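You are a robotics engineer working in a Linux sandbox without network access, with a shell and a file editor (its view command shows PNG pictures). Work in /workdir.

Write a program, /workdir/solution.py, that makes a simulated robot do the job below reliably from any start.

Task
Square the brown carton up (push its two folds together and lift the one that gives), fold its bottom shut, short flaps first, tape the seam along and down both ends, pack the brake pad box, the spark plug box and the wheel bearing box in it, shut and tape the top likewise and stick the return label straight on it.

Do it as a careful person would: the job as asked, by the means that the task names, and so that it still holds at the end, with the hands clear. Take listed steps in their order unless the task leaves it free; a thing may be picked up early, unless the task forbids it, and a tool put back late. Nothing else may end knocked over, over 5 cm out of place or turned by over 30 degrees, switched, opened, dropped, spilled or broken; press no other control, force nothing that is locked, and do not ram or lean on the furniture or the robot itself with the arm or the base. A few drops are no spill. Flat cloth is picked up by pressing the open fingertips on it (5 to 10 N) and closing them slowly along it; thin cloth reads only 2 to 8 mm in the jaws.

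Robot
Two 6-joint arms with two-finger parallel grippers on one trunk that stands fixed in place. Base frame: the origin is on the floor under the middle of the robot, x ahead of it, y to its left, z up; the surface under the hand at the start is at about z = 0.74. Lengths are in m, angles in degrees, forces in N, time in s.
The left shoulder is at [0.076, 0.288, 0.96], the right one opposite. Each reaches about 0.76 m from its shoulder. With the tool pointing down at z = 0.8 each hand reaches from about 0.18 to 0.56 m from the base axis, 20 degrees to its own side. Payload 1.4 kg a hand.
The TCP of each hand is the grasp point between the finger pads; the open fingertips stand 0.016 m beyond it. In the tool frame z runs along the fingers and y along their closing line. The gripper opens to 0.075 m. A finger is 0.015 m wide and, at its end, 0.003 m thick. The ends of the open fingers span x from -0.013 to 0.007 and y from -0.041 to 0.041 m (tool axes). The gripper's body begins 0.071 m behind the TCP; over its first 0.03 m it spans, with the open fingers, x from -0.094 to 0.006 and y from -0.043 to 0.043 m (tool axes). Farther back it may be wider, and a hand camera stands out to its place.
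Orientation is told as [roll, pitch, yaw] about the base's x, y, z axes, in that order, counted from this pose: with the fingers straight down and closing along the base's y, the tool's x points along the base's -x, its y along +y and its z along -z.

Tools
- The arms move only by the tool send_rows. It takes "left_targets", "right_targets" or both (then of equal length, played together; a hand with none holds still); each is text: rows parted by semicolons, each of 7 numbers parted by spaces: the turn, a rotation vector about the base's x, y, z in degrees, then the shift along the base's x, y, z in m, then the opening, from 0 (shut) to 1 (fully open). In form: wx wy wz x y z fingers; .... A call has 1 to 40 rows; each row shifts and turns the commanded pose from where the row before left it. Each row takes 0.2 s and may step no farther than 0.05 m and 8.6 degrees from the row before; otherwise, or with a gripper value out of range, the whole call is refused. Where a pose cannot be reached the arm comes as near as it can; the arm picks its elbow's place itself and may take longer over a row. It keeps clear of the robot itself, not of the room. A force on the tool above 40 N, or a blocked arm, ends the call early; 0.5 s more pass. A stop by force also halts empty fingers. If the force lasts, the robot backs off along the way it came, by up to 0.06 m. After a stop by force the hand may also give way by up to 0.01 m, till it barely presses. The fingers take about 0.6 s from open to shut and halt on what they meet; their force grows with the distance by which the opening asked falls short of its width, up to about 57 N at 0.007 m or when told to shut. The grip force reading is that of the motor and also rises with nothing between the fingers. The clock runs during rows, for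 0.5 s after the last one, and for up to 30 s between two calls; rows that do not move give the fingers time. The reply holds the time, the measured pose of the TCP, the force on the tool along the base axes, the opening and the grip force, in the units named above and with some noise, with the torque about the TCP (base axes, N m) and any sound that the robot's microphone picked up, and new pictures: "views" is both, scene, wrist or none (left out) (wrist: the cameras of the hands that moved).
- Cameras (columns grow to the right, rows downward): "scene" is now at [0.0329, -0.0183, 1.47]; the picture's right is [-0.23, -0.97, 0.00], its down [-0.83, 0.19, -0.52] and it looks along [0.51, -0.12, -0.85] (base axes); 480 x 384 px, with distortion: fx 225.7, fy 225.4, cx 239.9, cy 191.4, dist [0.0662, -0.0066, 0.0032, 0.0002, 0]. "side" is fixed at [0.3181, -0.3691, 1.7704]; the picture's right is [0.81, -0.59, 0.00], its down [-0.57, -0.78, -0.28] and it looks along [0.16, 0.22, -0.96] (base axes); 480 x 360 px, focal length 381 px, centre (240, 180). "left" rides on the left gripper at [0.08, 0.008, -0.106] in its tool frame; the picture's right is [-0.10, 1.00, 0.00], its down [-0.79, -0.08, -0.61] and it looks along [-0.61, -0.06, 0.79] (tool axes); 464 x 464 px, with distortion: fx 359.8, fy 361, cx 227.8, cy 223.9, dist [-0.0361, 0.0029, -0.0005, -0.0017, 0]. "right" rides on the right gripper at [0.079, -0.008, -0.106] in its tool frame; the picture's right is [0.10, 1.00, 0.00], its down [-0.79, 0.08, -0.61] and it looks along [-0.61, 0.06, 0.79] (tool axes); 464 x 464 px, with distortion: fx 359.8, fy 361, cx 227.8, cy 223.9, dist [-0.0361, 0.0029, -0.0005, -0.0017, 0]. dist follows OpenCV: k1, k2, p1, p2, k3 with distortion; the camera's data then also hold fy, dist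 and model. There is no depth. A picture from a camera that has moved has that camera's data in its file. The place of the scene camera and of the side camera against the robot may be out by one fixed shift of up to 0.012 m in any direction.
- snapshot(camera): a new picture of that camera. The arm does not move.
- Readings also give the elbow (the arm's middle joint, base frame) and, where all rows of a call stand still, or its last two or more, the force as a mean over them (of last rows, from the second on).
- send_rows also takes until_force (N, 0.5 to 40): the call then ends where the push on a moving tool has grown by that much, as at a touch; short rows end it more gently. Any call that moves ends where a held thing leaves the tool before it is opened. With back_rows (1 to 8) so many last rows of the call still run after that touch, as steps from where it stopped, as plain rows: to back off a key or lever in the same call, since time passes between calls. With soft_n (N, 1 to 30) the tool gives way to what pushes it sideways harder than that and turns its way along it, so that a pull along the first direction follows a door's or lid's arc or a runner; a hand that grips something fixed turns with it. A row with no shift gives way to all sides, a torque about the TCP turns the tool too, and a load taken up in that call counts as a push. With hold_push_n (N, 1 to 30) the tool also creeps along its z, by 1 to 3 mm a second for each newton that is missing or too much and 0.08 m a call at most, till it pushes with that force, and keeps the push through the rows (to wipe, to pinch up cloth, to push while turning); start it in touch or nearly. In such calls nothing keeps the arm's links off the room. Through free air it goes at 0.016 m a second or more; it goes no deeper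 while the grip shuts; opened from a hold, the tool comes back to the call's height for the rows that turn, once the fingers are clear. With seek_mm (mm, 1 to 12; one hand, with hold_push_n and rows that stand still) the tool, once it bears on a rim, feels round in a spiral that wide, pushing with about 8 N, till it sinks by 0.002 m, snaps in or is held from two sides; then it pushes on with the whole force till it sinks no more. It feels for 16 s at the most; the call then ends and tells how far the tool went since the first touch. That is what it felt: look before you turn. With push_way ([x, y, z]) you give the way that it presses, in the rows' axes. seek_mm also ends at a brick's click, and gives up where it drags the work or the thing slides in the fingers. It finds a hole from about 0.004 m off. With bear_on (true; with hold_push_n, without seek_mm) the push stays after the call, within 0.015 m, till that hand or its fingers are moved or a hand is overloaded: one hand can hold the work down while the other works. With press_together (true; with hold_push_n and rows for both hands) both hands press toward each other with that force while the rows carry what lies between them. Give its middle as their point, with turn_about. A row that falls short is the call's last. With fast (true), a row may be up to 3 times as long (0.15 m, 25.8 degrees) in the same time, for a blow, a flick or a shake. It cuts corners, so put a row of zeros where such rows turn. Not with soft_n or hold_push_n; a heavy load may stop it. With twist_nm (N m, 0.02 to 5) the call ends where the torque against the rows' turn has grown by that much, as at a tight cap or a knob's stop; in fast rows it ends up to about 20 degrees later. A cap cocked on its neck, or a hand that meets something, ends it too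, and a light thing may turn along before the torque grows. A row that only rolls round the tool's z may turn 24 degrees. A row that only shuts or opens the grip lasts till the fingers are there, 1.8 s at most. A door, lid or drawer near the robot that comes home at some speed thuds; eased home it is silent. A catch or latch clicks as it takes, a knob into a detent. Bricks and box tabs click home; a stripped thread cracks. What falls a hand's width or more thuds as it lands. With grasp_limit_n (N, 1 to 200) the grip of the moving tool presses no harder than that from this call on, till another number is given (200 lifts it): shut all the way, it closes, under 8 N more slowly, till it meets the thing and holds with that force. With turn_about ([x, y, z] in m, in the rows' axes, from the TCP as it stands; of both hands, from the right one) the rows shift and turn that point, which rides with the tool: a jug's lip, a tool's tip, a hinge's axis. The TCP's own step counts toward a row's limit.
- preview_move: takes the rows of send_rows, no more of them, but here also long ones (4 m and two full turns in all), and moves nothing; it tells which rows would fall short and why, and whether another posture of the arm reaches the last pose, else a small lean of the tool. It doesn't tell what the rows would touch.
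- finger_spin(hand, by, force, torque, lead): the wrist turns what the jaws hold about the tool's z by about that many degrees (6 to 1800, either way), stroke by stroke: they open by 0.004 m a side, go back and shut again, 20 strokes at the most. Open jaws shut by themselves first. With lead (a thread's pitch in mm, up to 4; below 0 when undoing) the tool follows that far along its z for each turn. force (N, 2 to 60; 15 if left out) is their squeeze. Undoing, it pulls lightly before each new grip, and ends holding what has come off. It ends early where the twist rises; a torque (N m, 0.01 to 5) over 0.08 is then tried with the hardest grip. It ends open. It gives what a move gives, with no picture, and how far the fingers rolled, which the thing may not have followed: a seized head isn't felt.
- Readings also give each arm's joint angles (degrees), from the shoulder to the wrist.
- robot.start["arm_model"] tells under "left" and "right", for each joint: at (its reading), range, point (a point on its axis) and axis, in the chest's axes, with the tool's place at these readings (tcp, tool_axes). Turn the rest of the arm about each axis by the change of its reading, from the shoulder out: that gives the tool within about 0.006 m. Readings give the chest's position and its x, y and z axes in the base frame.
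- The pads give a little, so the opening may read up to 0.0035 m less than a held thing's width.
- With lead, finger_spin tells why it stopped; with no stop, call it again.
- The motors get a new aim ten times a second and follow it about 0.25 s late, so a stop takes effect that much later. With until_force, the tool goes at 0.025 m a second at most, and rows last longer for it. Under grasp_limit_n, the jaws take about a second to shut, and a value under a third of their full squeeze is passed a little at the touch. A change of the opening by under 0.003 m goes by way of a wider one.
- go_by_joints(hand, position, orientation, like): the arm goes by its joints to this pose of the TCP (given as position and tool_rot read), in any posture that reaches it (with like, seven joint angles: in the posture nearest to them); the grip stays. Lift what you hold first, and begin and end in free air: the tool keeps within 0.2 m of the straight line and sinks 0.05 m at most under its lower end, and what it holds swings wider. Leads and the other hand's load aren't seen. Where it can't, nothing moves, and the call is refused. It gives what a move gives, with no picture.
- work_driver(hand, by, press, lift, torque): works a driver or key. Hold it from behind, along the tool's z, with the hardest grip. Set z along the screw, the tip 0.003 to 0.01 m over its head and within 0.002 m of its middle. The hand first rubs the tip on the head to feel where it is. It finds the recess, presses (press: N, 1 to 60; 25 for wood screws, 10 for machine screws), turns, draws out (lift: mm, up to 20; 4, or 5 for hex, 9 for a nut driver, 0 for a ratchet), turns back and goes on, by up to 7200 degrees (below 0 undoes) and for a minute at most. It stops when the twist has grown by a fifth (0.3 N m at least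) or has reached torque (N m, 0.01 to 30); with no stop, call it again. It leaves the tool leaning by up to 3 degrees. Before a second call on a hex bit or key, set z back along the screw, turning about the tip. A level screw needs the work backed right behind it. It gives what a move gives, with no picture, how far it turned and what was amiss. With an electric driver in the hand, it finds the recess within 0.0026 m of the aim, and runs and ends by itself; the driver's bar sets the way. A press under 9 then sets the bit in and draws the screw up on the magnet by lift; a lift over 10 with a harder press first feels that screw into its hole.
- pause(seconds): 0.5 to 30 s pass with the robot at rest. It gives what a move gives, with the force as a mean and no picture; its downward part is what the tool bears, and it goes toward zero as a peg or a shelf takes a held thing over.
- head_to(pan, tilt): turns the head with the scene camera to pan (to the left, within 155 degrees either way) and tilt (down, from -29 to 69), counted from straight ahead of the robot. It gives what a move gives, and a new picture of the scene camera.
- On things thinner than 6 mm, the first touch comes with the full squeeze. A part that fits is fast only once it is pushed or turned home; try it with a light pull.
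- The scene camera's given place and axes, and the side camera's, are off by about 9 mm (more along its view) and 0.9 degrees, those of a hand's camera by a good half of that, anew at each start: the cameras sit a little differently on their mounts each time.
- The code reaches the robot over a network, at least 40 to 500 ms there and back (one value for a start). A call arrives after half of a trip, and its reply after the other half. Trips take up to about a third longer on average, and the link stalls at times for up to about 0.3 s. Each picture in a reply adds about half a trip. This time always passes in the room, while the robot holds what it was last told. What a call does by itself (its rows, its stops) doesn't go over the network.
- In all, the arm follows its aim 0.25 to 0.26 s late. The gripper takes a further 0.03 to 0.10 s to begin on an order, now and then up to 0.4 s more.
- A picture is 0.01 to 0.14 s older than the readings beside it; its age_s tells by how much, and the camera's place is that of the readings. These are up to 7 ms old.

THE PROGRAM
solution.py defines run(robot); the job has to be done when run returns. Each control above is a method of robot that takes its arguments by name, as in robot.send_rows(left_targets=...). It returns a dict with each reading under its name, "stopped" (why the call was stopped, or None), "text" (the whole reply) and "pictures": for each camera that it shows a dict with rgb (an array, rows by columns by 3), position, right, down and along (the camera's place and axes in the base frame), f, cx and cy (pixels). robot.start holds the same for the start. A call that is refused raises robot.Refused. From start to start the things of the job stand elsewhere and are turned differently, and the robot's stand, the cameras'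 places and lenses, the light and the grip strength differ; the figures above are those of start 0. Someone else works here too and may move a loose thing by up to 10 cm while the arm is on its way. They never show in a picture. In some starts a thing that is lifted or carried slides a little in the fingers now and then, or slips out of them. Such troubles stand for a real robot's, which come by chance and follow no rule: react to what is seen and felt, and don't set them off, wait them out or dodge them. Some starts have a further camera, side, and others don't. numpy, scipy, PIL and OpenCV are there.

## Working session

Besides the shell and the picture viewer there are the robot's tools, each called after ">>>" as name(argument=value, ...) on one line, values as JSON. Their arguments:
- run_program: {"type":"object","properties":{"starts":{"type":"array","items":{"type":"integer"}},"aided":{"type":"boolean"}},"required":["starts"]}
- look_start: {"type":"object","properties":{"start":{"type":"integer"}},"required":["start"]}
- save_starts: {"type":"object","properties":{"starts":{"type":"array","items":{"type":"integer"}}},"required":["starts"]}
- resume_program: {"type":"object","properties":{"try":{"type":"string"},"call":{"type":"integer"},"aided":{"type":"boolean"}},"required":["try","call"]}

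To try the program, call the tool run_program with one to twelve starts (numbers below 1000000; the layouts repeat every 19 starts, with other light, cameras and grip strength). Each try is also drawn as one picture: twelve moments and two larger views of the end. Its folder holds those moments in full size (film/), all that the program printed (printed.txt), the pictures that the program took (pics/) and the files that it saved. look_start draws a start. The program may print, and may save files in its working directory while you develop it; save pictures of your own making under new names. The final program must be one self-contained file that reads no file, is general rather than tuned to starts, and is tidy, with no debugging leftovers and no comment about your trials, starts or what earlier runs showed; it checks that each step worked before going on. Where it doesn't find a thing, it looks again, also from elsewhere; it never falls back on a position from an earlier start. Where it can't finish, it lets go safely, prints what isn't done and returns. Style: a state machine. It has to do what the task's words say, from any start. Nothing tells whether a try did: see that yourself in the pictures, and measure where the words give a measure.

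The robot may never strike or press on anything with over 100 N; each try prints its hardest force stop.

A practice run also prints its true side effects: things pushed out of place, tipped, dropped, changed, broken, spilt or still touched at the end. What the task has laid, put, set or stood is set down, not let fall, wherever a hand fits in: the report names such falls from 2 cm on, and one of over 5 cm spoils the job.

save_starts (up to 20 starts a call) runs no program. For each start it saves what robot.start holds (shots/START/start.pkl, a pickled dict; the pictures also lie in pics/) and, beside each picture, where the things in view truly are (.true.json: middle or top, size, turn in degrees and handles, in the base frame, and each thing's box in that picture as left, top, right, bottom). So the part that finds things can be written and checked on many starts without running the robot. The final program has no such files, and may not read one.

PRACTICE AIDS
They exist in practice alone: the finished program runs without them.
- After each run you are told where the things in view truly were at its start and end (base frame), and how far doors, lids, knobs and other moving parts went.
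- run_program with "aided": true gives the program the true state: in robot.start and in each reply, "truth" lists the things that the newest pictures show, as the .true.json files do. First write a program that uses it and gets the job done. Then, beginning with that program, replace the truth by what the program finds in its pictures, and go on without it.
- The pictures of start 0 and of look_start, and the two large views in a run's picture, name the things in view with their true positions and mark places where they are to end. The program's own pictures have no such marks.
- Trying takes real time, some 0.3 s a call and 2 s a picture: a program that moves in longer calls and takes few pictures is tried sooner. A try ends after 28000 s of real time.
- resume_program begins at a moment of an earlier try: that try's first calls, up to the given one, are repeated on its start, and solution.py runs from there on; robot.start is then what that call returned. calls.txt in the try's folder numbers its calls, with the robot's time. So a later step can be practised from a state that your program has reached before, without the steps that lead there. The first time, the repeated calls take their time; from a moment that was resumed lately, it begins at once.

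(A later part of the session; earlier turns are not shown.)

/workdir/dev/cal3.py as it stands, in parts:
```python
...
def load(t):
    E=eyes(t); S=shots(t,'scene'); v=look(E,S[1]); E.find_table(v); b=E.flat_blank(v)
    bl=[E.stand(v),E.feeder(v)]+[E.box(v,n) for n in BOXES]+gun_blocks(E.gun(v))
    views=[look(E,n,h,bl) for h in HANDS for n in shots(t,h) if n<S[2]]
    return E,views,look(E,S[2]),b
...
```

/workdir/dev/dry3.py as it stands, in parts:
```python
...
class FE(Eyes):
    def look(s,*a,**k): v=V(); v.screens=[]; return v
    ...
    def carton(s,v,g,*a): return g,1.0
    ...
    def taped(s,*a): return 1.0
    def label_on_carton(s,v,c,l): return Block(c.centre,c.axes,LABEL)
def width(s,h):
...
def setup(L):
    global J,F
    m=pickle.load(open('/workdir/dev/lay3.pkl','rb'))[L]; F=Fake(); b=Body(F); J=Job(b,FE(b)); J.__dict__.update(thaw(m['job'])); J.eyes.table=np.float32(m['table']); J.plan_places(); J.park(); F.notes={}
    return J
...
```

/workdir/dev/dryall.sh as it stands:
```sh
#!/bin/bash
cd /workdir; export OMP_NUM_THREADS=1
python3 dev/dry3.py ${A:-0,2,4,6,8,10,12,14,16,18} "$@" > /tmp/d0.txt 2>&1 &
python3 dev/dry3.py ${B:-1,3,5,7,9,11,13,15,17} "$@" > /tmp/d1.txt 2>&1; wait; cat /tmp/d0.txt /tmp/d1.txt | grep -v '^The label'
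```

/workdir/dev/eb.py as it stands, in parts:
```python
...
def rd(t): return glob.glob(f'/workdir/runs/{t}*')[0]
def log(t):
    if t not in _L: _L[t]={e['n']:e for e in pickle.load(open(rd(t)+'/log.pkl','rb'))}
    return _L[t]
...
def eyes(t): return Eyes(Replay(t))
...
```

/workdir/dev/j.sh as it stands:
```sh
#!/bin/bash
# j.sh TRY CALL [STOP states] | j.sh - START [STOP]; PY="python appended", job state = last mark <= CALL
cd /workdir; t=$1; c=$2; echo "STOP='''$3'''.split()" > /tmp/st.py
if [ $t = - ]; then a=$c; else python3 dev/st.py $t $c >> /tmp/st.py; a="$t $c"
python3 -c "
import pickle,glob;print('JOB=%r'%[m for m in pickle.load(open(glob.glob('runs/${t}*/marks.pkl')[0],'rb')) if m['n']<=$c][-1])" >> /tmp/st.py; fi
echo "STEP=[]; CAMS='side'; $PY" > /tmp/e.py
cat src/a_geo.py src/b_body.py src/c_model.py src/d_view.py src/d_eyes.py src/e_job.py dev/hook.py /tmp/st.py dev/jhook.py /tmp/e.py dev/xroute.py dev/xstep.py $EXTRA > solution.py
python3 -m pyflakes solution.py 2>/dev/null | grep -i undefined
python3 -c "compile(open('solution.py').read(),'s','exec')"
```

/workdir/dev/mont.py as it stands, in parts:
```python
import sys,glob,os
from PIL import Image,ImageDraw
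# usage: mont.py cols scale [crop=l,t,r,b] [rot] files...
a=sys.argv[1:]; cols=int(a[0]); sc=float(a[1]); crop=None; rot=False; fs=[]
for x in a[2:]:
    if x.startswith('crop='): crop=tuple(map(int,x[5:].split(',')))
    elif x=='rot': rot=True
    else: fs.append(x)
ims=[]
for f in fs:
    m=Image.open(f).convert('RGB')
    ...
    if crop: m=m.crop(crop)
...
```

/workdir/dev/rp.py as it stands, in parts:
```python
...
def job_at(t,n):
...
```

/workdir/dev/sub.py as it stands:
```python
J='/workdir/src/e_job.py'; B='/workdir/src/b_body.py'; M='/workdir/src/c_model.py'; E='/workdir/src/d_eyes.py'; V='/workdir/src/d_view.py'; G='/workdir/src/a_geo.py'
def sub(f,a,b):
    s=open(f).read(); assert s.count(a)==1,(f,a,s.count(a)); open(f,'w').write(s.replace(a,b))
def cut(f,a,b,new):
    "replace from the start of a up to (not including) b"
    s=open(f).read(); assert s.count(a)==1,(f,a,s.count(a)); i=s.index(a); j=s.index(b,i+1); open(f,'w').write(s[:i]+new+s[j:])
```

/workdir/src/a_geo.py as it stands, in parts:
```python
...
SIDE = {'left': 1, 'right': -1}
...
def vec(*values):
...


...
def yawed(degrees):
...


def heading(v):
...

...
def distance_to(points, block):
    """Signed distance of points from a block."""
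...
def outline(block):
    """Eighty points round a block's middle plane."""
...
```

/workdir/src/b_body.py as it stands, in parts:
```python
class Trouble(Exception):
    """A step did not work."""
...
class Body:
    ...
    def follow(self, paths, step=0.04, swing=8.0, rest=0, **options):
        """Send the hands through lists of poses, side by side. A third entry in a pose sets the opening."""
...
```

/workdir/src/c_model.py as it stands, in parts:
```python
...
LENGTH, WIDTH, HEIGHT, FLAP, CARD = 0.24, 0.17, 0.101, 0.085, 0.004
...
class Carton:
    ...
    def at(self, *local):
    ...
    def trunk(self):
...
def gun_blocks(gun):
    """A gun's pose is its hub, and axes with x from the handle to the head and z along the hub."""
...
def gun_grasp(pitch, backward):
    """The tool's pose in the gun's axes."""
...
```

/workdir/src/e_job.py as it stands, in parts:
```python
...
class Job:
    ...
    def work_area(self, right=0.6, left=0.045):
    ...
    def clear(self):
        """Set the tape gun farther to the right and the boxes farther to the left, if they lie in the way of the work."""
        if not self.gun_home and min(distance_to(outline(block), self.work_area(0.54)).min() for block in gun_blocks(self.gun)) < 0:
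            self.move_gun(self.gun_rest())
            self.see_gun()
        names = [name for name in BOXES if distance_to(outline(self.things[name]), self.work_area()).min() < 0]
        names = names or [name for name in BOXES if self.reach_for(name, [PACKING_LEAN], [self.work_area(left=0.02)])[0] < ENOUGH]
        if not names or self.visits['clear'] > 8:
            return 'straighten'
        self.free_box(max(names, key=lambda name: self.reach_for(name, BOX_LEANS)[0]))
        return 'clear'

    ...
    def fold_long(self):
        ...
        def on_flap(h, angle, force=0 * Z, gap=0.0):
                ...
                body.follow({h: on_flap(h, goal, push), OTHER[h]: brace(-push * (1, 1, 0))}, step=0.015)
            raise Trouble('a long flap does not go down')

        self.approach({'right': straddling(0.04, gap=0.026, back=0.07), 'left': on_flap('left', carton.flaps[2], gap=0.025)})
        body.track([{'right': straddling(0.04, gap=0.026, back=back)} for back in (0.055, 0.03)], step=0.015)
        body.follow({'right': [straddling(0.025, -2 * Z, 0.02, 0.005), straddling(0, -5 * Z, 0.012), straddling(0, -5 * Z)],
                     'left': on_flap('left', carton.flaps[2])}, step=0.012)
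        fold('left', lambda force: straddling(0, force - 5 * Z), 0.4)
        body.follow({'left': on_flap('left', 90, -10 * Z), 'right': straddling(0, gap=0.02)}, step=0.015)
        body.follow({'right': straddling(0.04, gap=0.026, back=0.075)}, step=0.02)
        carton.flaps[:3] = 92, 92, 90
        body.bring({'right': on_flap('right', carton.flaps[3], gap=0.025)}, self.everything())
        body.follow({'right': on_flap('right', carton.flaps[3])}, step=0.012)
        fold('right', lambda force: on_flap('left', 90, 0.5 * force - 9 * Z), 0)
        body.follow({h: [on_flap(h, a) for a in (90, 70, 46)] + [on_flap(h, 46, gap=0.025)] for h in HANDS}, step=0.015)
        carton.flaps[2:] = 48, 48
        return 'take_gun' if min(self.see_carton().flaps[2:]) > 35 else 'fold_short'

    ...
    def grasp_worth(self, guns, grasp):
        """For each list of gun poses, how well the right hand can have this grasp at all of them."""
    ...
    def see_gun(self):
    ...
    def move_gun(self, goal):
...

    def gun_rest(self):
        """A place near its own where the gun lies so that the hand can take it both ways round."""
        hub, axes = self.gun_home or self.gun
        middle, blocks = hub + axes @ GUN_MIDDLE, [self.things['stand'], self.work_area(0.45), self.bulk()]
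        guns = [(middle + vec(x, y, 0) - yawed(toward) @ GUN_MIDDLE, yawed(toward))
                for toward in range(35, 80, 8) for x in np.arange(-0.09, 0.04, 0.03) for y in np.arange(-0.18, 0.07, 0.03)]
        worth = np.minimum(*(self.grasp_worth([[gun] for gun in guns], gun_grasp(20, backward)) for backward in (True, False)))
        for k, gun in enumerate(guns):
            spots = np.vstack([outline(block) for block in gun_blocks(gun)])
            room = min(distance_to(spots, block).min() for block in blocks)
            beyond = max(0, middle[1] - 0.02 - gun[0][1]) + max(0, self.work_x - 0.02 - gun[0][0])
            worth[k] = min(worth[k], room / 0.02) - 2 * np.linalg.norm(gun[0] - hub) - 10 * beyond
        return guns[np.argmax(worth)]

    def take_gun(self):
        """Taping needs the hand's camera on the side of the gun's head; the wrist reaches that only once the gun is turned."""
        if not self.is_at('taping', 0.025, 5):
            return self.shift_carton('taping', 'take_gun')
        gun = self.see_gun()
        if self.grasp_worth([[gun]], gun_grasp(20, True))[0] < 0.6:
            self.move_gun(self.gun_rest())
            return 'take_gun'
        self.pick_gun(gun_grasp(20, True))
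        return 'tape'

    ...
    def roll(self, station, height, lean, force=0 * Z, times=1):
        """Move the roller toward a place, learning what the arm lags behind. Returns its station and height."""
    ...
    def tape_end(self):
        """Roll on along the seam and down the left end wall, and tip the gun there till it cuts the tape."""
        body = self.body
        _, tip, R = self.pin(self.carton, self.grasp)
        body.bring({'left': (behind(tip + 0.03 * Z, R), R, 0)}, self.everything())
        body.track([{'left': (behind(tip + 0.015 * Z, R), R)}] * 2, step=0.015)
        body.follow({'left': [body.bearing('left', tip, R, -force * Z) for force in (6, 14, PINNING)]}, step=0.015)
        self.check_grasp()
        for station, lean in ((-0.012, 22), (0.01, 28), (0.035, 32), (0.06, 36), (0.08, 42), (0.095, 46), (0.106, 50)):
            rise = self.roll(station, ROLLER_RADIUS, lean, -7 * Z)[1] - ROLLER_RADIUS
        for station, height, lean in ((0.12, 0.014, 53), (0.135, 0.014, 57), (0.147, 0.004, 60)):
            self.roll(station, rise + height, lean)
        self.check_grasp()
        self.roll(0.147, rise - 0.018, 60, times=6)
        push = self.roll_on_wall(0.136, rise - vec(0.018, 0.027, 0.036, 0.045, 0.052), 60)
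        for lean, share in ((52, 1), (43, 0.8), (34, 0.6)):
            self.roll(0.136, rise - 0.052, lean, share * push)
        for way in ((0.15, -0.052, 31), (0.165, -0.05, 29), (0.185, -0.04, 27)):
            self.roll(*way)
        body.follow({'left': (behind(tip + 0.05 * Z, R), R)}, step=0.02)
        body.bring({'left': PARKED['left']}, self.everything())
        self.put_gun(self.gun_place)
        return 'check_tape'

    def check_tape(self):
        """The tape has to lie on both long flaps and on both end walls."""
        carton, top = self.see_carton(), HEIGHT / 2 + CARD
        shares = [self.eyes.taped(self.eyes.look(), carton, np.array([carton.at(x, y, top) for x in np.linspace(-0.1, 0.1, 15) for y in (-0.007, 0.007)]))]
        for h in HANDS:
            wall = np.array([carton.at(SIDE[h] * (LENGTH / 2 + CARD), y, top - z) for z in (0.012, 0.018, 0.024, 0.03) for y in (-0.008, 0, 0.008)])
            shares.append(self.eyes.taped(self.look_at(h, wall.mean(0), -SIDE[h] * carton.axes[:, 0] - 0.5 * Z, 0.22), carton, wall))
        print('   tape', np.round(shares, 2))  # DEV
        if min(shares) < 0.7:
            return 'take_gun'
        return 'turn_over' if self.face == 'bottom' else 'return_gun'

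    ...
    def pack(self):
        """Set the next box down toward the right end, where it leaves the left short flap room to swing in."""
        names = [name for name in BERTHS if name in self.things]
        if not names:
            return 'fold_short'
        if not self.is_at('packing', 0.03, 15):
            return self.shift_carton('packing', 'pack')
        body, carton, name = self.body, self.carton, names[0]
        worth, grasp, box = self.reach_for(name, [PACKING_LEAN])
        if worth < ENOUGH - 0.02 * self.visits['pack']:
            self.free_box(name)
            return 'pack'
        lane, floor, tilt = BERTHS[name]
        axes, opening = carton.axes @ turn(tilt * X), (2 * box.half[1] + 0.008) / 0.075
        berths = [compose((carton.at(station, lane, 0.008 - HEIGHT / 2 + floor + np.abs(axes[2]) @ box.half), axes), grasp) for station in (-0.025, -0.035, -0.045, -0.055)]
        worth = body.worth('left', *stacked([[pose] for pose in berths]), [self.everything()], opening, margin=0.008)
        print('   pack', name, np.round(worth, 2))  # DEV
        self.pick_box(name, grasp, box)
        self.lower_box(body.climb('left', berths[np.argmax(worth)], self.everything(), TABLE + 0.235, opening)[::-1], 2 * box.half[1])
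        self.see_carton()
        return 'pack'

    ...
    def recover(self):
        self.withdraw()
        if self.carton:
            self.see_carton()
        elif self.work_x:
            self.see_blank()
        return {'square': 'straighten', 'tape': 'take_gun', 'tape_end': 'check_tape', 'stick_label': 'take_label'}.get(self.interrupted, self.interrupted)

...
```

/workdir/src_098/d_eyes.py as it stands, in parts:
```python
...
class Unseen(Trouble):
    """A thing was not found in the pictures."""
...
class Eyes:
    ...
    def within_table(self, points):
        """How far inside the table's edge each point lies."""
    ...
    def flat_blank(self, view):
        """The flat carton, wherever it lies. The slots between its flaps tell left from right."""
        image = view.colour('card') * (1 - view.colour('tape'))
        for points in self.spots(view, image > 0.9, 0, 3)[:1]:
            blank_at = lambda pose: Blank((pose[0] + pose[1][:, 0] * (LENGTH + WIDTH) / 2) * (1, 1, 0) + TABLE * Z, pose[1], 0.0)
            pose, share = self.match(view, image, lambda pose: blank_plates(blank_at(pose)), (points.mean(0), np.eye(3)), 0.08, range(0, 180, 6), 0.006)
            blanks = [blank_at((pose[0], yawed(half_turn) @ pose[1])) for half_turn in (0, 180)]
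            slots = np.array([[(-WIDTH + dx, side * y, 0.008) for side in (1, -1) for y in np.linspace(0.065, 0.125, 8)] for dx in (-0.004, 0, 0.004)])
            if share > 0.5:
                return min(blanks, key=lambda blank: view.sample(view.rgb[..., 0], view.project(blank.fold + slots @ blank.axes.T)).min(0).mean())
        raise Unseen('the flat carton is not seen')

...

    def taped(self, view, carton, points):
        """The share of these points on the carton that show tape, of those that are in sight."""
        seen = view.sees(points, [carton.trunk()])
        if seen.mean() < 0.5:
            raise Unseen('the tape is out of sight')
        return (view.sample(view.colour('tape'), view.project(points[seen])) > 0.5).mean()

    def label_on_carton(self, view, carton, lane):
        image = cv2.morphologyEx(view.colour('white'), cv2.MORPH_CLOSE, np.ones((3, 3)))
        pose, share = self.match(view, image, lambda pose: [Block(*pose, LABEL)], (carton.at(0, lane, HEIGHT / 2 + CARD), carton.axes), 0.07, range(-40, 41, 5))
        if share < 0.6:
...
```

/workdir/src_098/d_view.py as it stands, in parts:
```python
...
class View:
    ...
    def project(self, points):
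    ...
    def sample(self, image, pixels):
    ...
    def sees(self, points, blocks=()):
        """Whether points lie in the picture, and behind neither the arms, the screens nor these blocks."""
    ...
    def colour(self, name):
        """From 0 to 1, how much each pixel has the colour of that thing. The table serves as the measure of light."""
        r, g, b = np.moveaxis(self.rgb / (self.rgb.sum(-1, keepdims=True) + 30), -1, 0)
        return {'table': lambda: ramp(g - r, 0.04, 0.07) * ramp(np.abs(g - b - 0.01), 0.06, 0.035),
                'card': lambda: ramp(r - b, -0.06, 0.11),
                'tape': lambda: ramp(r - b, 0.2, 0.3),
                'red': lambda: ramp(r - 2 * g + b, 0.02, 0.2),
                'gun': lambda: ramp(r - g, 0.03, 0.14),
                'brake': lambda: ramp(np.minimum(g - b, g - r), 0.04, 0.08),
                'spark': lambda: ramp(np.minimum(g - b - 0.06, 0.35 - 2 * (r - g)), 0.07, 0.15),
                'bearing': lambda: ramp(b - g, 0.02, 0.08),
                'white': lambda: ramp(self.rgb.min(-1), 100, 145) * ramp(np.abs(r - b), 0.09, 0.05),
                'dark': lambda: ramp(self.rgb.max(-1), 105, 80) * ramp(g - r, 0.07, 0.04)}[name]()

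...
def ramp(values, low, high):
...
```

View /workdir/v/a.png

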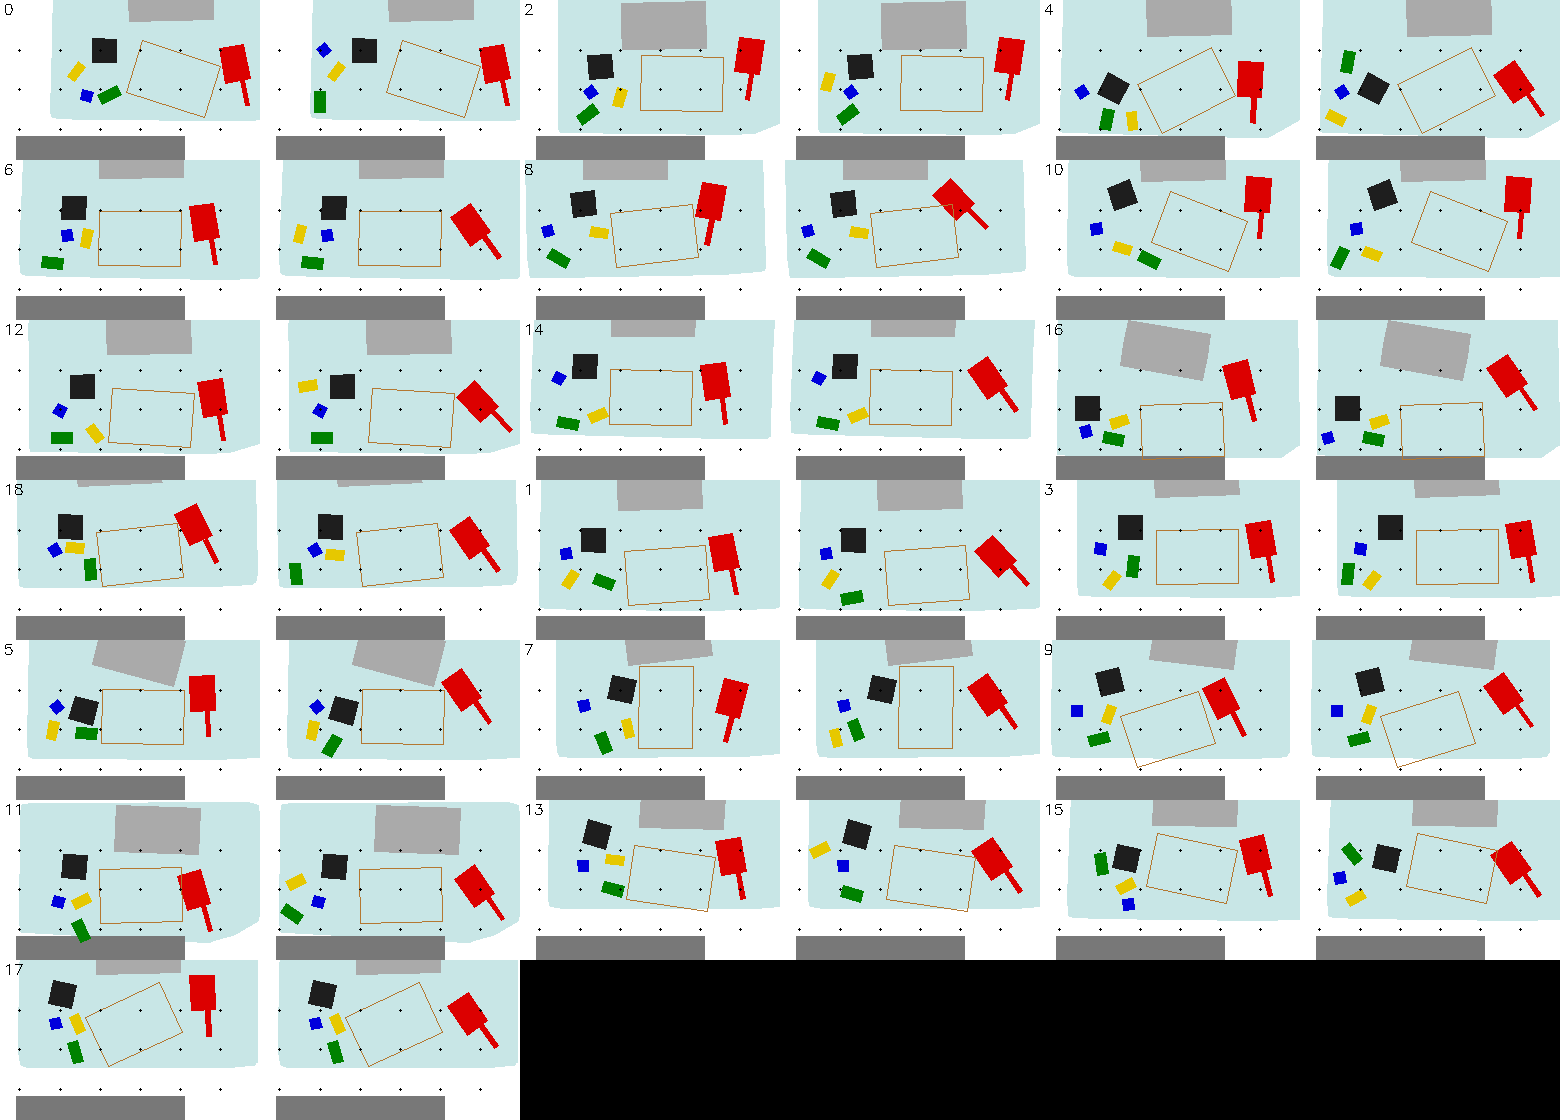

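```bash
cd /workdir && grep -v '^[0-9>]' runs/098_start1/printed.txt | cut -c1-150 | sed -n '22,60p'; ls runs/098_start1/c2[6-9]*.png | tr '\n' ' '; python3 dev/mont.py 3 1 $(ls runs/098_start1/c28[3-9]_right.png runs/098_start1/c29[0-5]_right.png 2>/dev/null| head -1) runs/098_start1/c373_right.png runs/098_start1/c371_left.png
```

```text
## 174 take_gun
   clasp 0.8 [(array([-0.91, -0.07, -0.42]), 0.65), (array([ 0.47, -0.57, -0.68]), 0)] [0. 0. 0.]
   K 186 [ 409 -182] 130 [93 91 57 63] | true [ 354 -235] -50 fbf 53 rbf 94
   close tape gun 0.97 -0.002
   in hand [ 0.001  -0.0013 -2.3234 -1.091 ] 0.93
   close tape gun 0.98 0.002
## 212 tape
   in hand [ 0.0026  0.0017  3.4143 -0.7285] 0.99
   pin 0.96 0.96 [ 0.1  -0.06  0.05] [  90.   60. -135.]
   in hand [0.0005 0.0005 0.2419 1.4073] 0.86
## 279 check_tape
   K 281 [ 411 -179] 130 [90 90 90 90] | true [ 356 -233] -50 fbf 90
   tape [1.   0.92 0.58]
## 286 take_gun
   close tape gun 0.94 0.001
## 298 tape
   in hand [ 0.0011  0.0017  3.8676 -0.9459] 0.97
   pin 0.97 0.97 [ 0.1  -0.06  0.05] [  90.   60. -135.]
   in hand [0.0005 0.0006 0.2691 1.6315] 0.89
## 366 check_tape
   K 368 [ 420 -188] 131 [90 90 90 90] | true [ 366 -243] -50 fbf 90
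   tape [1.   1.   0.58]
## 373 take_gun
   close tape gun 0.97 0.001
## 385 tape
   in hand [ 0.0022 -0.0003  3.7336 -0.4204] 0.95
   pin 0.91 0.91 [ 0.1  -0.06  0.05] [  90.   60. -135.]
   in hand [-0.0001  0.0002  0.5562  1.6551] 0.87
## 436 recover
   K 450 [ 464 -223] 132 [90 90 90 90] | true [ 411 -280] -48 fbf 90
## 450 check_tape
   K 451 [ 465 -223] 132 [90 90 90 90] | true [ 411 -280] -48 fbf 90
   tape [1.   1.   0.42]
## 456 take_gun
   clasp 0.66 [(array([-0.91, -0.  , -0.42]), 0.65), (array([ 0.47, -0.83, -0.3 ]), 0)] [0. 0. 0.]
   K 468 [ 406 -189] 130 [90 90 90 90] | true [ 351 -243] -51 fbf 90 rbf 93 rw 92
   close tape gun 0.97 0.001
## 478 tape
   in hand [ 0.002   0.0015  3.8785 -0.8766] 0.96
runs/098_start1/c276_right.png runs/098_start1/c281_scene.png runs/098_start1/c282_scene.png runs/098_start1/c284_left.png runs/098_start1/c286_right.png runs/098_start1/c289_scene.png runs/098_start1/c291_right.png (1392, 464)
```

View /workdir/v/a.png

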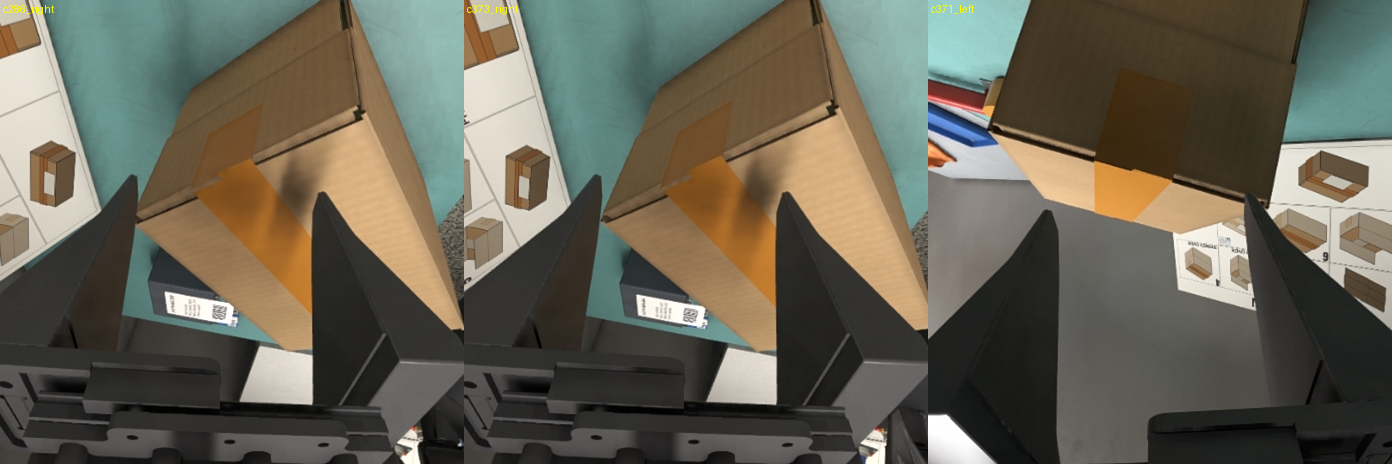

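```bash
cd /workdir && cat > /tmp/t.py <<'E'
exec(open('/workdir/dev/rp.py').read())
for t in ('098_start1','098_start10'):
    M=pickle.load(open(rd(t)+'/marks.pkl','rb'))
    for m,m2 in zip(M,M[1:]):
        if m['state']!='check_tape': continue
        J,E=job_at(t,m2['n']); K=J.carton; top=HEIGHT/2+CARD
        for n in range(m['n']+1,m2['n']+1):
            for cam in log(t)[n]['pics'] if log(t)[n]['name']=='snapshot' else []:
                v=look(E,n,cam); r,g,b=np.moveaxis(v.rgb/(v.rgb.sum(-1,keepdims=True)+30),-1,0); im=r-b
                ys=np.arange(-.06,.061,.01)
                P=np.array([[K.at(x,y,top) for x in np.linspace(-.1,.1,9)] if cam=='scene' else [K.at(SIDE[cam]*(LENGTH/2+CARD),y,top-z) for z in (.012,.018,.024,.03)] for y in ys])
                print(t[-2:],n,cam,(100*np.median(v.sample(im,v.project(P)),axis=1)).round().astype(int),v.sees(P.reshape(-1,3),[K.trunk()]).mean().round(2))
E
OMP_NUM_THREADS=1 python3 /tmp/t.py
```

```text
t1 281 scene [16 16 16 17 30 36 36 36 32 17 15 15 15] 1.0
t1 282 scene [16 16 16 17 30 36 36 36 32 17 15 15 15] 1.0
t1 284 left [14 14 14 14 26 25 26 28 28 13 12 12 12] 1.0
t1 286 right [16 17 17 17 25 24 26 26 26 18 17 17 18] 1.0
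t1 368 scene [16 15 15 16 29 36 36 36 32 17 15 15 15] 1.0
t1 369 scene [16 16 16 17 30 36 36 36 32 17 15 15 15] 1.0
t1 371 left [16 16 17 17 27 27 29 31 31 17 16 16 17] 1.0
t1 373 right [16 17 16 17 26 24 25 25 26 17 17 17 18] 1.0
t1 451 scene [16 15 16 16 29 36 36 37 33 17 15 15 15] 1.0
t1 452 scene [15 15 15 16 29 36 36 36 33 17 15 15 15] 1.0
t1 454 left [16 17 17 17 27 28 30 31 32 18 18 18 18] 0.98
t1 456 right [17 17 17 17 25 24 25 26 26 17 17 17 16] 1.0
10 294 scene [16 16 16 16 28 36 36 36 34 17 15 15 15] 1.0
10 295 scene [16 16 16 16 28 36 36 36 34 17 15 15 15] 1.0
10 297 left [17 16 17 17 19 29 32 32 34 17 17 17 17] 1.0
10 299 right [17 17 18 18 24 25 26 27 28 18 18 17 18] 1.0
10 566 scene [15 15 15 16 27 35 35 35 33 18 15 15 15] 1.0
10 567 scene [15 15 15 16 27 35 35 35 33 18 15 15 15] 1.0
10 569 left [16 16 16 16 16 30 31 32 33 28 15 15 15] 1.0
10 571 right [18 18 18 18 26 30 31 32 33 20 20 20 20] 0.98
```

```bash
cd /workdir && python3 - <<'E'
exec(open('/workdir/dev/sub.py').read())
cut(E,"    def taped(self","    def label_on_carton",'''    def taped(self, view, carton, points):
        """The share of these points on the carton that are of a warmer colour than the card beside them, of those in sight."""
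        beside = np.vstack([points + side * 0.05 * carton.axes[:, 1] for side in (1, -1)])
        points, beside = (spots[view.sees(spots, [carton.trunk()])] for spots in (points, beside))
        if min(len(points), len(beside)) < 5:
            raise Unseen('the tape is out of sight')
        tape, card = (view.sample(view.colour('warm'), view.project(spots)) for spots in (points, beside))
        return (tape > np.median(card) + 0.04).mean()

''')
sub(V,"                'tape': lambda: ramp(r - b, 0.2, 0.3),\n","                'warm': lambda: ramp(r - b, 0, 1),\n")
sub(E,"(1 - view.colour('tape'))","ramp(view.colour('warm'), 0.3, 0.2)")
sub(J,"        if min(shares) < 0.7:\n            return 'take_gun'\n","        if min(shares) < 0.7:\n            raise Trouble('the tape does not lie all along the seam and down both ends')\n")
sub(J,"'tape_end': 'check_tape', ","'tape_end': 'check_tape', 'check_tape': 'take_gun', ")
sub(J,'''        for lean, share in ((52, 1), (43, 0.8), (34, 0.6)):
            self.roll(0.136, rise - 0.052, lean, share * push)
        for way in ((0.15, -0.052, 31), (0.165, -0.05, 29), (0.185, -0.04, 27)):
            self.roll(*way)
''','''        snaps = body.sounds['snap']
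        for lean, share in ((52, 1), (43, 0.8), (34, 0.6)):
            self.roll(0.136, rise - 0.052, lean, share * push)
            if body.sounds['snap'] > snaps:
                break
        for way in ((0.15, -0.052, lean - 3), (0.165, -0.05, min(lean - 5, 35)), (0.185, -0.04, 27)):
            self.roll(*way)
''')
sub(J,"on_flap('left', 90, 0.5 * force - 9 * Z), 0)","on_flap('left', 90, 0.6 * force - 15 * Z), 0)")
sub(J,"body.follow({'left': on_flap('left', 90, -10 * Z),","body.follow({'left': on_flap('left', 90, -13 * Z),")
cut(J,"    def gun_rest(self):","    def take_gun",'''    def gun_rest(self):
        """A place beside the work, and near its own, where the gun lies so that the hand can take it both ways round."""
        home, bulk = self.gun_home or self.gun, self.bulk()
        blocks = [self.things['stand'], self.work_area(0.47), bulk._replace(half=bulk.half + 0.03 * np.abs(bulk.axes[2]))]
        guns = [(vec(x, y, home[0][2]), yawed(toward)) for toward in range(35, 80, 8) for x in np.arange(0.33, 0.6, 0.03) for y in np.arange(-0.75, -0.45, 0.025)]
        worth = np.minimum(*(self.grasp_worth([[gun] for gun in guns], gun_grasp(20, backward)) for backward in (True, False)))
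        for k, gun in enumerate(guns):
            spots = np.vstack([outline(block)[::2] for block in gun_blocks(gun)])
            room = min(self.eyes.within_table(gun[0])[0] - 0.06, *(distance_to(spots, block).min() for block in blocks))
            worth[k] = min(worth[k], room / 0.025) - 1.5 * np.linalg.norm(gun[0] - home[0])
        print('   rest', guns[np.argmax(worth)][0].round(2), heading(guns[np.argmax(worth)][1][:, 0]), worth.max().round(2))  # DEV
        return guns[np.argmax(worth)]

''')
E
cat > /tmp/t.py <<'E'
import sys; sys.argv.append('V')
exec(open('/workdir/dev/dry3.py').read())
for L in range(19):
    J=setup(L); t=time.time(); print(L,J.gun[0].round(2),end=''); g=J.gun_rest(); print('      ',[J.grasp_worth([[g]],gun_grasp(20,b))[0].round(1) for b in (0,1)],[max(J.grasp_worth([[J.gun,g]],gun_grasp(p,b))[0].round(1) for p in (20,30,10,40)) for b in (0,1)],round(time.time()-t,1))
E
OMP_NUM_THREADS=1 python3 /tmp/t.py | paste - - | sed 's/np.float64//g'
```

```text
0 [ 0.5  -0.67  0.77]   rest [ 0.33 -0.68  0.77] 34.99999999999999 -0.2	       [(1.0), (0.7)] [(1.0), (0.7)] 0.3
1 [ 0.46 -0.52  0.77]   rest [ 0.45 -0.62  0.77] 34.99999999999999 0.84	       [(1.0), (1.0)] [(1.0), (-4.9)] 0.2
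2 [ 0.54 -0.64  0.77]   rest [ 0.39 -0.65  0.77] 34.99999999999999 0.75	       [(1.0), (1.0)] [(1.0), (-7.3)] 0.2
3 [ 0.52 -0.6   0.77]   rest [ 0.45 -0.62  0.77] 34.99999999999999 0.87	       [(1.0), (1.0)] [(1.0), (-5.1)] 0.2
4 [ 0.42 -0.54  0.77]   rest [ 0.42 -0.62  0.77] 34.99999999999999 0.88	       [(1.0), (1.0)] [(1.0), (-5.8)] 0.2
5 [ 0.55 -0.51  0.77]   rest [ 0.45 -0.62  0.77] 34.99999999999999 0.76	       [(1.0), (1.0)] [(1.0), (-7.3)] 0.2
6 [ 0.51 -0.52  0.77]   rest [ 0.45 -0.62  0.77] 34.99999999999999 0.82	       [(1.0), (1.0)] [(1.0), (-5.8)] 0.2
7 [ 0.53 -0.55  0.77]   rest [ 0.45 -0.62  0.77] 34.99999999999999 0.83	       [(1.0), (1.0)] [(1.0), (-8.9)] 0.2
8 [ 0.61 -0.45  0.77]   rest [ 0.45 -0.62  0.77] 34.99999999999999 0.64	       [(1.0), (1.0)] [(1.0), (-10.3)] 0.2
9 [ 0.53 -0.41  0.77]   rest [ 0.45 -0.62  0.77] 34.99999999999999 0.66	       [(1.0), (1.0)] [(1.0), (-5.1)] 0.2
10 [ 0.65 -0.58  0.77]   rest [ 0.39 -0.65  0.77] 34.99999999999999 0.6	       [(1.0), (1.0)] [(1.0), (-8.1)] 0.2
11 [ 0.37 -0.47  0.77]   rest [ 0.36 -0.62  0.77] 34.99999999999999 0.77	       [(1.0), (1.0)] [(1.0), (1.0)] 0.2
12 [ 0.43 -0.56  0.77]   rest [ 0.42 -0.62  0.77] 34.99999999999999 0.91	       [(1.0), (1.0)] [(1.0), (0.9)] 0.2
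13 [ 0.54 -0.56  0.77]   rest [ 0.45 -0.62  0.77] 34.99999999999999 0.83	       [(1.0), (1.0)] [(1.0), (-5.6)] 0.2
14 [ 0.51 -0.48  0.77]   rest [ 0.45 -0.62  0.77] 34.99999999999999 0.76	       [(1.0), (1.0)] [(1.0), (-6.5)] 0.2
15 [ 0.55 -0.58  0.77]   rest [ 0.45 -0.62  0.77] 34.99999999999999 0.84	       [(1.0), (1.0)] [(1.0), (-5.1)] 0.2
16 [ 0.52 -0.5   0.77]   rest [ 0.45 -0.62  0.77] 34.99999999999999 0.78	       [(1.0), (1.0)] [(1.0), (-5.5)] 0.2
17 [ 0.66 -0.51  0.77]   rest [ 0.45 -0.62  0.77] 34.99999999999999 0.65	       [(1.0), (1.0)] [(1.0), (-8.1)] 0.2
18 [ 0.6  -0.48  0.77]   rest [ 0.45 -0.62  0.77] 34.99999999999999 0.69	       [(1.0), (1.0)] [(1.0), (-5.0)] 0.2
```

```bash
cd /workdir && python3 - <<'E'
exec(open('/workdir/dev/sub.py').read())
sub(J,'''        if not self.gun_home and min(distance_to(outline(block), self.work_area(0.54)).min() for block in gun_blocks(self.gun)) < 0:
            self.move_gun(self.gun_rest())
            self.see_gun()
''','''        if self.visits['clear'] > 9:
            return 'straighten'
        if min(distance_to(outline(block), self.work_area(0.48)).min() for block in gun_blocks(self.gun)) < 0:
            self.move_gun(self.gun_rest())
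            self.see_gun()
            return 'clear'
''')
sub(J,"        if not names or self.visits['clear'] > 8:\n","        if not names:\n")
E
dev/dryall.sh fold_short | cut -c1-200 | grep -v '}$' ; PY="MAXREC=3" dev/j.sh - 0 "done"
```

```text
(no output)
```

>>> run_program(starts=[0,2,4,5,7,11,13,15,16,18], aided=true)

```text
start 0: the program ran to its end; ended at 843 s after 437 calls; force stops 1, the hardest at 40 N; side effects: none; picture: runs/100_start0/film.png
truly, at the start (base frame, m): brown carton middle [0.495, -0.277, 0.742], turned -108.0 degrees; brake pad box middle [0.385, -0.037, 0.757], turned -60.0 degrees; brown carton inside top [0.453, -0.263, 0.828], turned -108.0 degrees; spark plug box middle [0.503, 0.131, 0.753], turned -38.0 degrees; wheel bearing box middle [0.38, 0.076, 0.752], turned 166.0 degrees; return label middle [0.585, -0.01, 0.815], turned -90.0 degrees; brown carton front bottom flap middle [0.406, -0.248, 0.742], turned to 0.0 degrees (shut 90.0, open 0.0); brown carton left bottom flap middle [0.421, -0.215, 0.749], turned to 0.0 degrees (shut 90.0, open 0.0); brown carton back bottom flap middle [0.353, -0.409, 0.752], turned to 0.0 degrees (shut 90.0, open 0.0); brown carton left wall middle [0.506, -0.244, 0.749], turned to 2.0 degrees (shut 90.0, open 0.0); brown carton back wall middle [0.442, -0.438, 0.752], turned to 178.0 degrees (shut 90.0, open 0.0); label feeder middle [0.611, -0.01, 0.777], turned -90.0 degrees; brown carton left top flap middle [0.591, -0.272, 0.749], turned to 0.0 degrees (shut 90.0, open 0.0); brown carton front top flap middle [0.584, -0.307, 0.742], turned to 0.0 degrees (shut 90.0, open 0.0); brown carton back top flap middle [0.531, -0.468, 0.752], turned to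 0.0 degrees (shut 90.0, open 0.0)
truly, at the end (base frame, m): brown carton middle [0.348, -0.231, 0.876], turned -49.0 degrees; brake pad box middle [0.341, 0.205, 0.757], turned 30.0 degrees; spark plug box middle [0.503, 0.131, 0.753], turned -38.0 degrees; wheel bearing box middle [0.605, 0.197, 0.752], turned 167.0 degrees; return label middle [0.614, 0.086, 0.815], turned -131.0 degrees; red tape gun middle [0.432, -0.649, 0.769], turned 38.0 degrees; brown carton front bottom flap middle [0.375, -0.209, 0.953], turned to 53.5 degrees (shut 90.0, open 0.0); brown carton front top flap middle [0.348, -0.232, 0.783], turned to -0.3 degrees (shut 90.0, open 0.0); brown carton right bottom flap middle [0.467, -0.235, 0.921], turned to 93.0 degrees (shut 90.0, open 0.0)
truly, parts that move: brown carton front bottom flap turns from 90 (shut) to 0 (open) degrees: 0 at the start, -0.6 to 90.5 on the way, 53.5 at the end; brown carton left bottom flap turns from 90 (shut) to 0 (open) degrees: 0 at the start, -0.4 to 172 on the way, 91.4 at the end; brown carton back bottom flap turns from 90 (shut) to 0 (open) degrees: 0 at the start, -11.9 to 90.4 on the way, 53.4 at the end; brown carton left wall turns from 90 (shut) to 0 (open) degrees: 2 at the start, 2 to 135 on the way, 88.8 at the end; brown carton back wall turns from 90 (shut) to 0 (open) degrees: 178 at the start, 45 to 178 on the way, 91.2 at the end; brown carton left top flap turns from 90 (shut) to 0 (open) degrees: 0 at the start, -0.2 to 0 on the way, -0.2 at the end; brown carton front top flap turns from 90 (shut) to 0 (open) degrees: 0 at the start, -1.4 to 9 on the way, -0.3 at the end; brown carton back top flap turns from 90 (shut) to 0 (open) degrees: 0 at the start, -4.6 to 4.1 on the way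, 1.6 at the end
## 123 square
Trouble in square: a move was cut short: stopped in row 25 (left hand): the force on the tool passed its limit at 40 N (the readings are from after the stop); the comman ['square:1672', 'follow:2325', 'follow:311'].
## 133 recover
## 140 straighten
## 140 square
## 154 stand_up
   pinch ('left', 3, 30, 0.02, 18) 0.82
   K 167 [ 458 -127] 89 [-1  4  0  6] | true [ 379 -109] -90 rw 86
## 167 fold_short
   pinch ('left', 2, 30, 0.02, 0) 1.0
   K 180 [ 425 -124] 85 [ 0  3 -1  6] | true [ 347 -100] -94 rw 85
   pinch ('left', 2, 30, 0.02, 0) 1.0
   K 193 [ 403 -128] 85 [ 0  3 -1  6] | true [ 325 -103] -95 rw 85
   K 205 [ 401 -123] 87 [96 99  1  4] | true [ 323 -110] -93 rbf 93
## 205 fold_long
   clasp 1.4 [(array([-0.91, -0.  , -0.42]), 0.65), (array([ 0.91, -0.  , -0.42]), 0.65)] [0. 0. 0.]
   K 217 [ 396 -179] 64 [96 99 -1  6] | true [ 325 -133] -116 rbf 93
Trouble in fold_long: a long flap does not go down ['step:2154', 'fold_long:1767', 'fold:1755'].
## 247 recover
   K 255 [ 368 -172] 56 [104 104  61  14] | true [ 303 -115] -123 rw 90 rbf 93 bbf 10 fbf 54
## 255 fold_long
   clasp 1.4 [(array([-0.84, -0.09, -0.54]), 0.65), (array([ 0.84, -0.  , -0.54]), 0.65)] [0. 0. 0.]
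   K 267 [ 392 -179] 64 [104 104  58  14] | true [ 322 -133] -115 rbf 93 fbf 54 bbf 10
   K 291 [ 388 -180] 63 [92 91 58 66] | true [ 320 -132] -116 rbf 93 fbf 54 bbf 48
## 291 take_gun
   clasp 0.8 [(array([-0.91, -0.07, -0.42]), 0.65), (array([ 0.47, -0.57, -0.68]), 0)] [0. 0. 0.]
   K 303 [ 406 -188] 132 [92 91 57 63] | true [ 353 -235] -48 fbf 54 rbf 93
   rest [ 0.45 -0.62  0.77] 34.99999999999999 0.89
   close tape gun 0.95 0.001
   in hand [ 0.0122 -0.0047  0.5858 -0.3419] 0.92
   close tape gun 0.95 0.004
## 329 tape
   in hand [-0.0001 -0.0002  4.8654  0.7409] 0.92
Trouble in tape: no tape comes off the roll ['step:2154', 'tape:1892', 'roll_on_wall:1877'].
## 358 recover
   in hand [ 0.002   0.0012 -1.2489 -0.3761] 0.7
   K 371 [ 404 -188] 132 [90 90 90 90] | true [ 348 -232] -48 fbf 54 rbf 93
## 371 take_gun
   rest [ 0.45 -0.62  0.77] 34.99999999999999 0.88
   close tape gun 0.96 0.0
   in hand [-0.0076 -0.0051 -5.9982 -0.615 ] 0.95
   close tape gun 0.88 0.004
## 397 tape
   in hand [0.0009 0.0014 4.7896 0.5077] 0.95
Trouble in tape: no tape comes off the roll ['step:2154', 'tape:1892', 'roll_on_wall:1877'].
## 425 recover
   in hand [ 0.0014  0.0006 -2.7669 -0.7768] 0.7
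   K 437 [ 404 -187] 131 [90 90 90 90] | true [ 348 -231] -49 fbf 54 rbf 93
## 437 take_gun

start 2: the program ran to its end; ended at 742 s after 362 calls; force stops 0; side effects: none; picture: runs/100_start2/film.png
truly, at the start (base frame, m): brown carton middle [0.428, -0.23, 0.742], turned -92.0 degrees; brake pad box middle [0.274, 0.161, 0.757], turned -53.0 degrees; brown carton inside top [0.383, -0.228, 0.828], turned -92.0 degrees; spark plug box middle [0.357, -0.002, 0.753], turned -14.0 degrees; wheel bearing box middle [0.382, 0.144, 0.752], turned -52.0 degrees; return label middle [0.487, 0.093, 0.815], turned -87.0 degrees; brown carton left bottom flap middle [0.339, -0.192, 0.749], turned to 0.0 degrees (shut 90.0, open 0.0); brown carton front bottom flap middle [0.334, -0.227, 0.742], turned to 0.0 degrees (shut 90.0, open 0.0); brown carton left wall middle [0.429, -0.195, 0.749], turned to 2.0 degrees (shut 90.0, open 0.0); brown carton back bottom flap middle [0.329, -0.397, 0.752], turned to 0.0 degrees (shut 90.0, open 0.0); brown carton back wall middle [0.423, -0.399, 0.752], turned to 178.0 degrees (shut 90.0, open 0.0); brown carton left top flap middle [0.519, -0.197, 0.749], turned to 0.0 degrees (shut 90.0, open 0.0); brown carton front top flap middle [0.522, -0.232, 0.742], turned to 0.0 degrees (shut 90.0, open 0.0); brown carton back top flap middle [0.517, -0.402, 0.752], turned to 0.0 degrees (shut 90.0, open 0.0); leaflet middle [0.69, -0.224, 0.873], turned -92.0 degrees; label feeder middle [0.513, 0.095, 0.777], turned -87.0 degrees
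truly, at the end (base frame, m): brown carton middle [0.359, -0.269, 0.876], turned -52.0 degrees; brake pad box middle [0.274, 0.161, 0.757], turned -53.0 degrees; brown carton inside top [0.427, -0.216, 0.921], turned -52.0 degrees; spark plug box middle [0.468, 0.25, 0.753], turned -14.0 degrees; wheel bearing box middle [0.382, 0.144, 0.752], turned -52.0 degrees; return label middle [0.487, 0.093, 0.815], turned -87.0 degrees; red tape gun middle [0.409, -0.668, 0.769], turned 33.0 degrees; brown carton front bottom flap middle [0.393, -0.243, 0.927], turned to 90.3 degrees (shut 90.0, open 0.0); brown carton front top flap middle [0.359, -0.269, 0.783], turned to 0.1 degrees (shut 90.0, open 0.0)
truly, parts that move: brown carton left bottom flap turns from 90 (shut) to 0 (open) degrees: 0 at the start, 0 to 172 on the way, 92.3 at the end; brown carton front bottom flap turns from 90 (shut) to 0 (open) degrees: 0 at the start, -1.5 to 90.6 on the way, 90.3 at the end; brown carton left wall turns from 90 (shut) to 0 (open) degrees: 2 at the start, 2 to 135 on the way, 87.8 at the end; brown carton back bottom flap turns from 90 (shut) to 0 (open) degrees: 0 at the start, -13.1 to 90.4 on the way, 90.3 at the end; brown carton back wall turns from 90 (shut) to 0 (open) degrees: 178 at the start, 45 to 178 on the way, 92.2 at the end; brown carton left top flap turns from 90 (shut) to 0 (open) degrees: 0 at the start, 0 to 0.6 on the way, 0.5 at the end; brown carton front top flap turns from 90 (shut) to 0 (open) degrees: 0 at the start, -1.6 to 5.4 on the way, 0.1 at the end; brown carton back top flap turns from 90 (shut) to 0 (open) degrees: 0 at the start, -0.2 to 2.4 on the way, 1.1 at the end
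true [ 318 -122] -97 rbf 94
## 124 fold_long
   clasp 1.4 [(array([-0.91, -0.  , -0.42]), 0.65), (array([ 0.91, -0.  , -0.42]), 0.65)] [0. 0. 0.]
   K 136 [ 395 -180] 64 [96 99 -3  2] | true [ 309 -145] -117 rbf 93
   K 160 [ 395 -178] 60 [92 91 50 46] | true [ 313 -142] -119 rbf 94 fbf 54
## 160 take_gun
   clasp 0.8 [(array([-0.91, -0.07, -0.42]), 0.65), (array([ 0.47, -0.57, -0.68]), 0)] [0. 0. 0.]
   K 172 [ 408 -189] 132 [92 91 55 60] | true [ 335 -247] -49 fbf 53 rbf 94
   rest [ 0.45 -0.62  0.77] 34.99999999999999 0.86
   close tape gun 0.95 -0.001
   in hand [-0.0059 -0.0068 -5.6666 -1.3651] 0.92
   close tape gun 1.0 0.004
## 198 tape
   in hand [ 0.0007 -0.0019  4.5664  0.5534] 0.88
>208 rip >212 rip >214 rip    in hand [-0.0006 -0.0019 -0.449  -1.7548] 0.81
>220 rip >221 rip >222 rip >223 rip >224 rip ## 225 tape_end
   pin 1.0 1.0 [ 0.1  -0.06  0.05] [  60.   60. -135.]
   in hand [ 0.0005 -0.0011  0.7223  1.7971] 0.87
>231 rip >234 snap, rip >235 rip    in hand [ 0.0015  0.     -1.1913 -0.6576] 0.83
>248 snap, rip >251 rip >254 snap    in hand [-0.0059  0.0008 -8.4288  6.9553] 0.39
## 264 check_tape
   K 266 [ 406 -185] 131 [90 90 90 90] | true [ 332 -243] -50 fbf 90
   tape [0.83 0.5  1.  ]
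Trouble in check_tape: the tape does not lie all along the seam and down both ends ['run:2267', 'step:2154', 'check_tape:1954'].
## 271 recover
   K 277 [ 406 -185] 131 [90 90 90 90] | true [ 332 -243] -50 fbf 90 rbf 93 rw 88
## 277 take_gun
   close tape gun 1.0 0.004
## 287 tape
   in hand [ 0.0006 -0.0014  5.3068  0.6895] 0.93
>298 rip >299 rip >302 rip    in hand [ 0.0007 -0.0016 -0.9202 -1.7877] 0.86
>309 rip >311 rip >312 rip >313 rip ## 314 tape_end
   pin 1.0 1.0 [ 0.1  -0.06  0.05] [  60.   60. -135.]
   in hand [-0.0005 -0.0016  0.7934  1.5891] 0.9
>320 rip >321 rip >322 rip >323 rip >324 rip >325 rip    in hand [ 0.0015  0.0002 -1.009  -0.6465] 0.83
Trouble in tape_end: the carton gives way to the roller ['step:2154', 'tape_end:1932', 'roll_on_wall:1873'].
## 336 recover
>340 snap    in hand [-0.0053  0.0006 -9.2183  6.6644] 0.41
   K 350 [ 435 -213] 129 [90 90 90 90] | true [ 359 -269] -52 fbf 90
## 350 check_tape
   K 351 [ 435 -214] 129 [90 90 90 90] | true [ 359 -269] -52 fbf 90
   tape [1.   0.25 1.  ]
Trouble in check_tape: the tape does not lie all along the seam and down both ends ['run:2267', 'step:2154', 'check_tape:1954'].
## 356 recover
   K 362 [ 435 -214] 129 [90 90 90 90] | true [ 359 -269] -52 fbf 90 rbf 93 rw 88
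## 362 take_gun

start 4: the program ran to its end; ended at 220 s after 139 calls; force stops 0; side effects: none; picture: runs/100_start4/film.png
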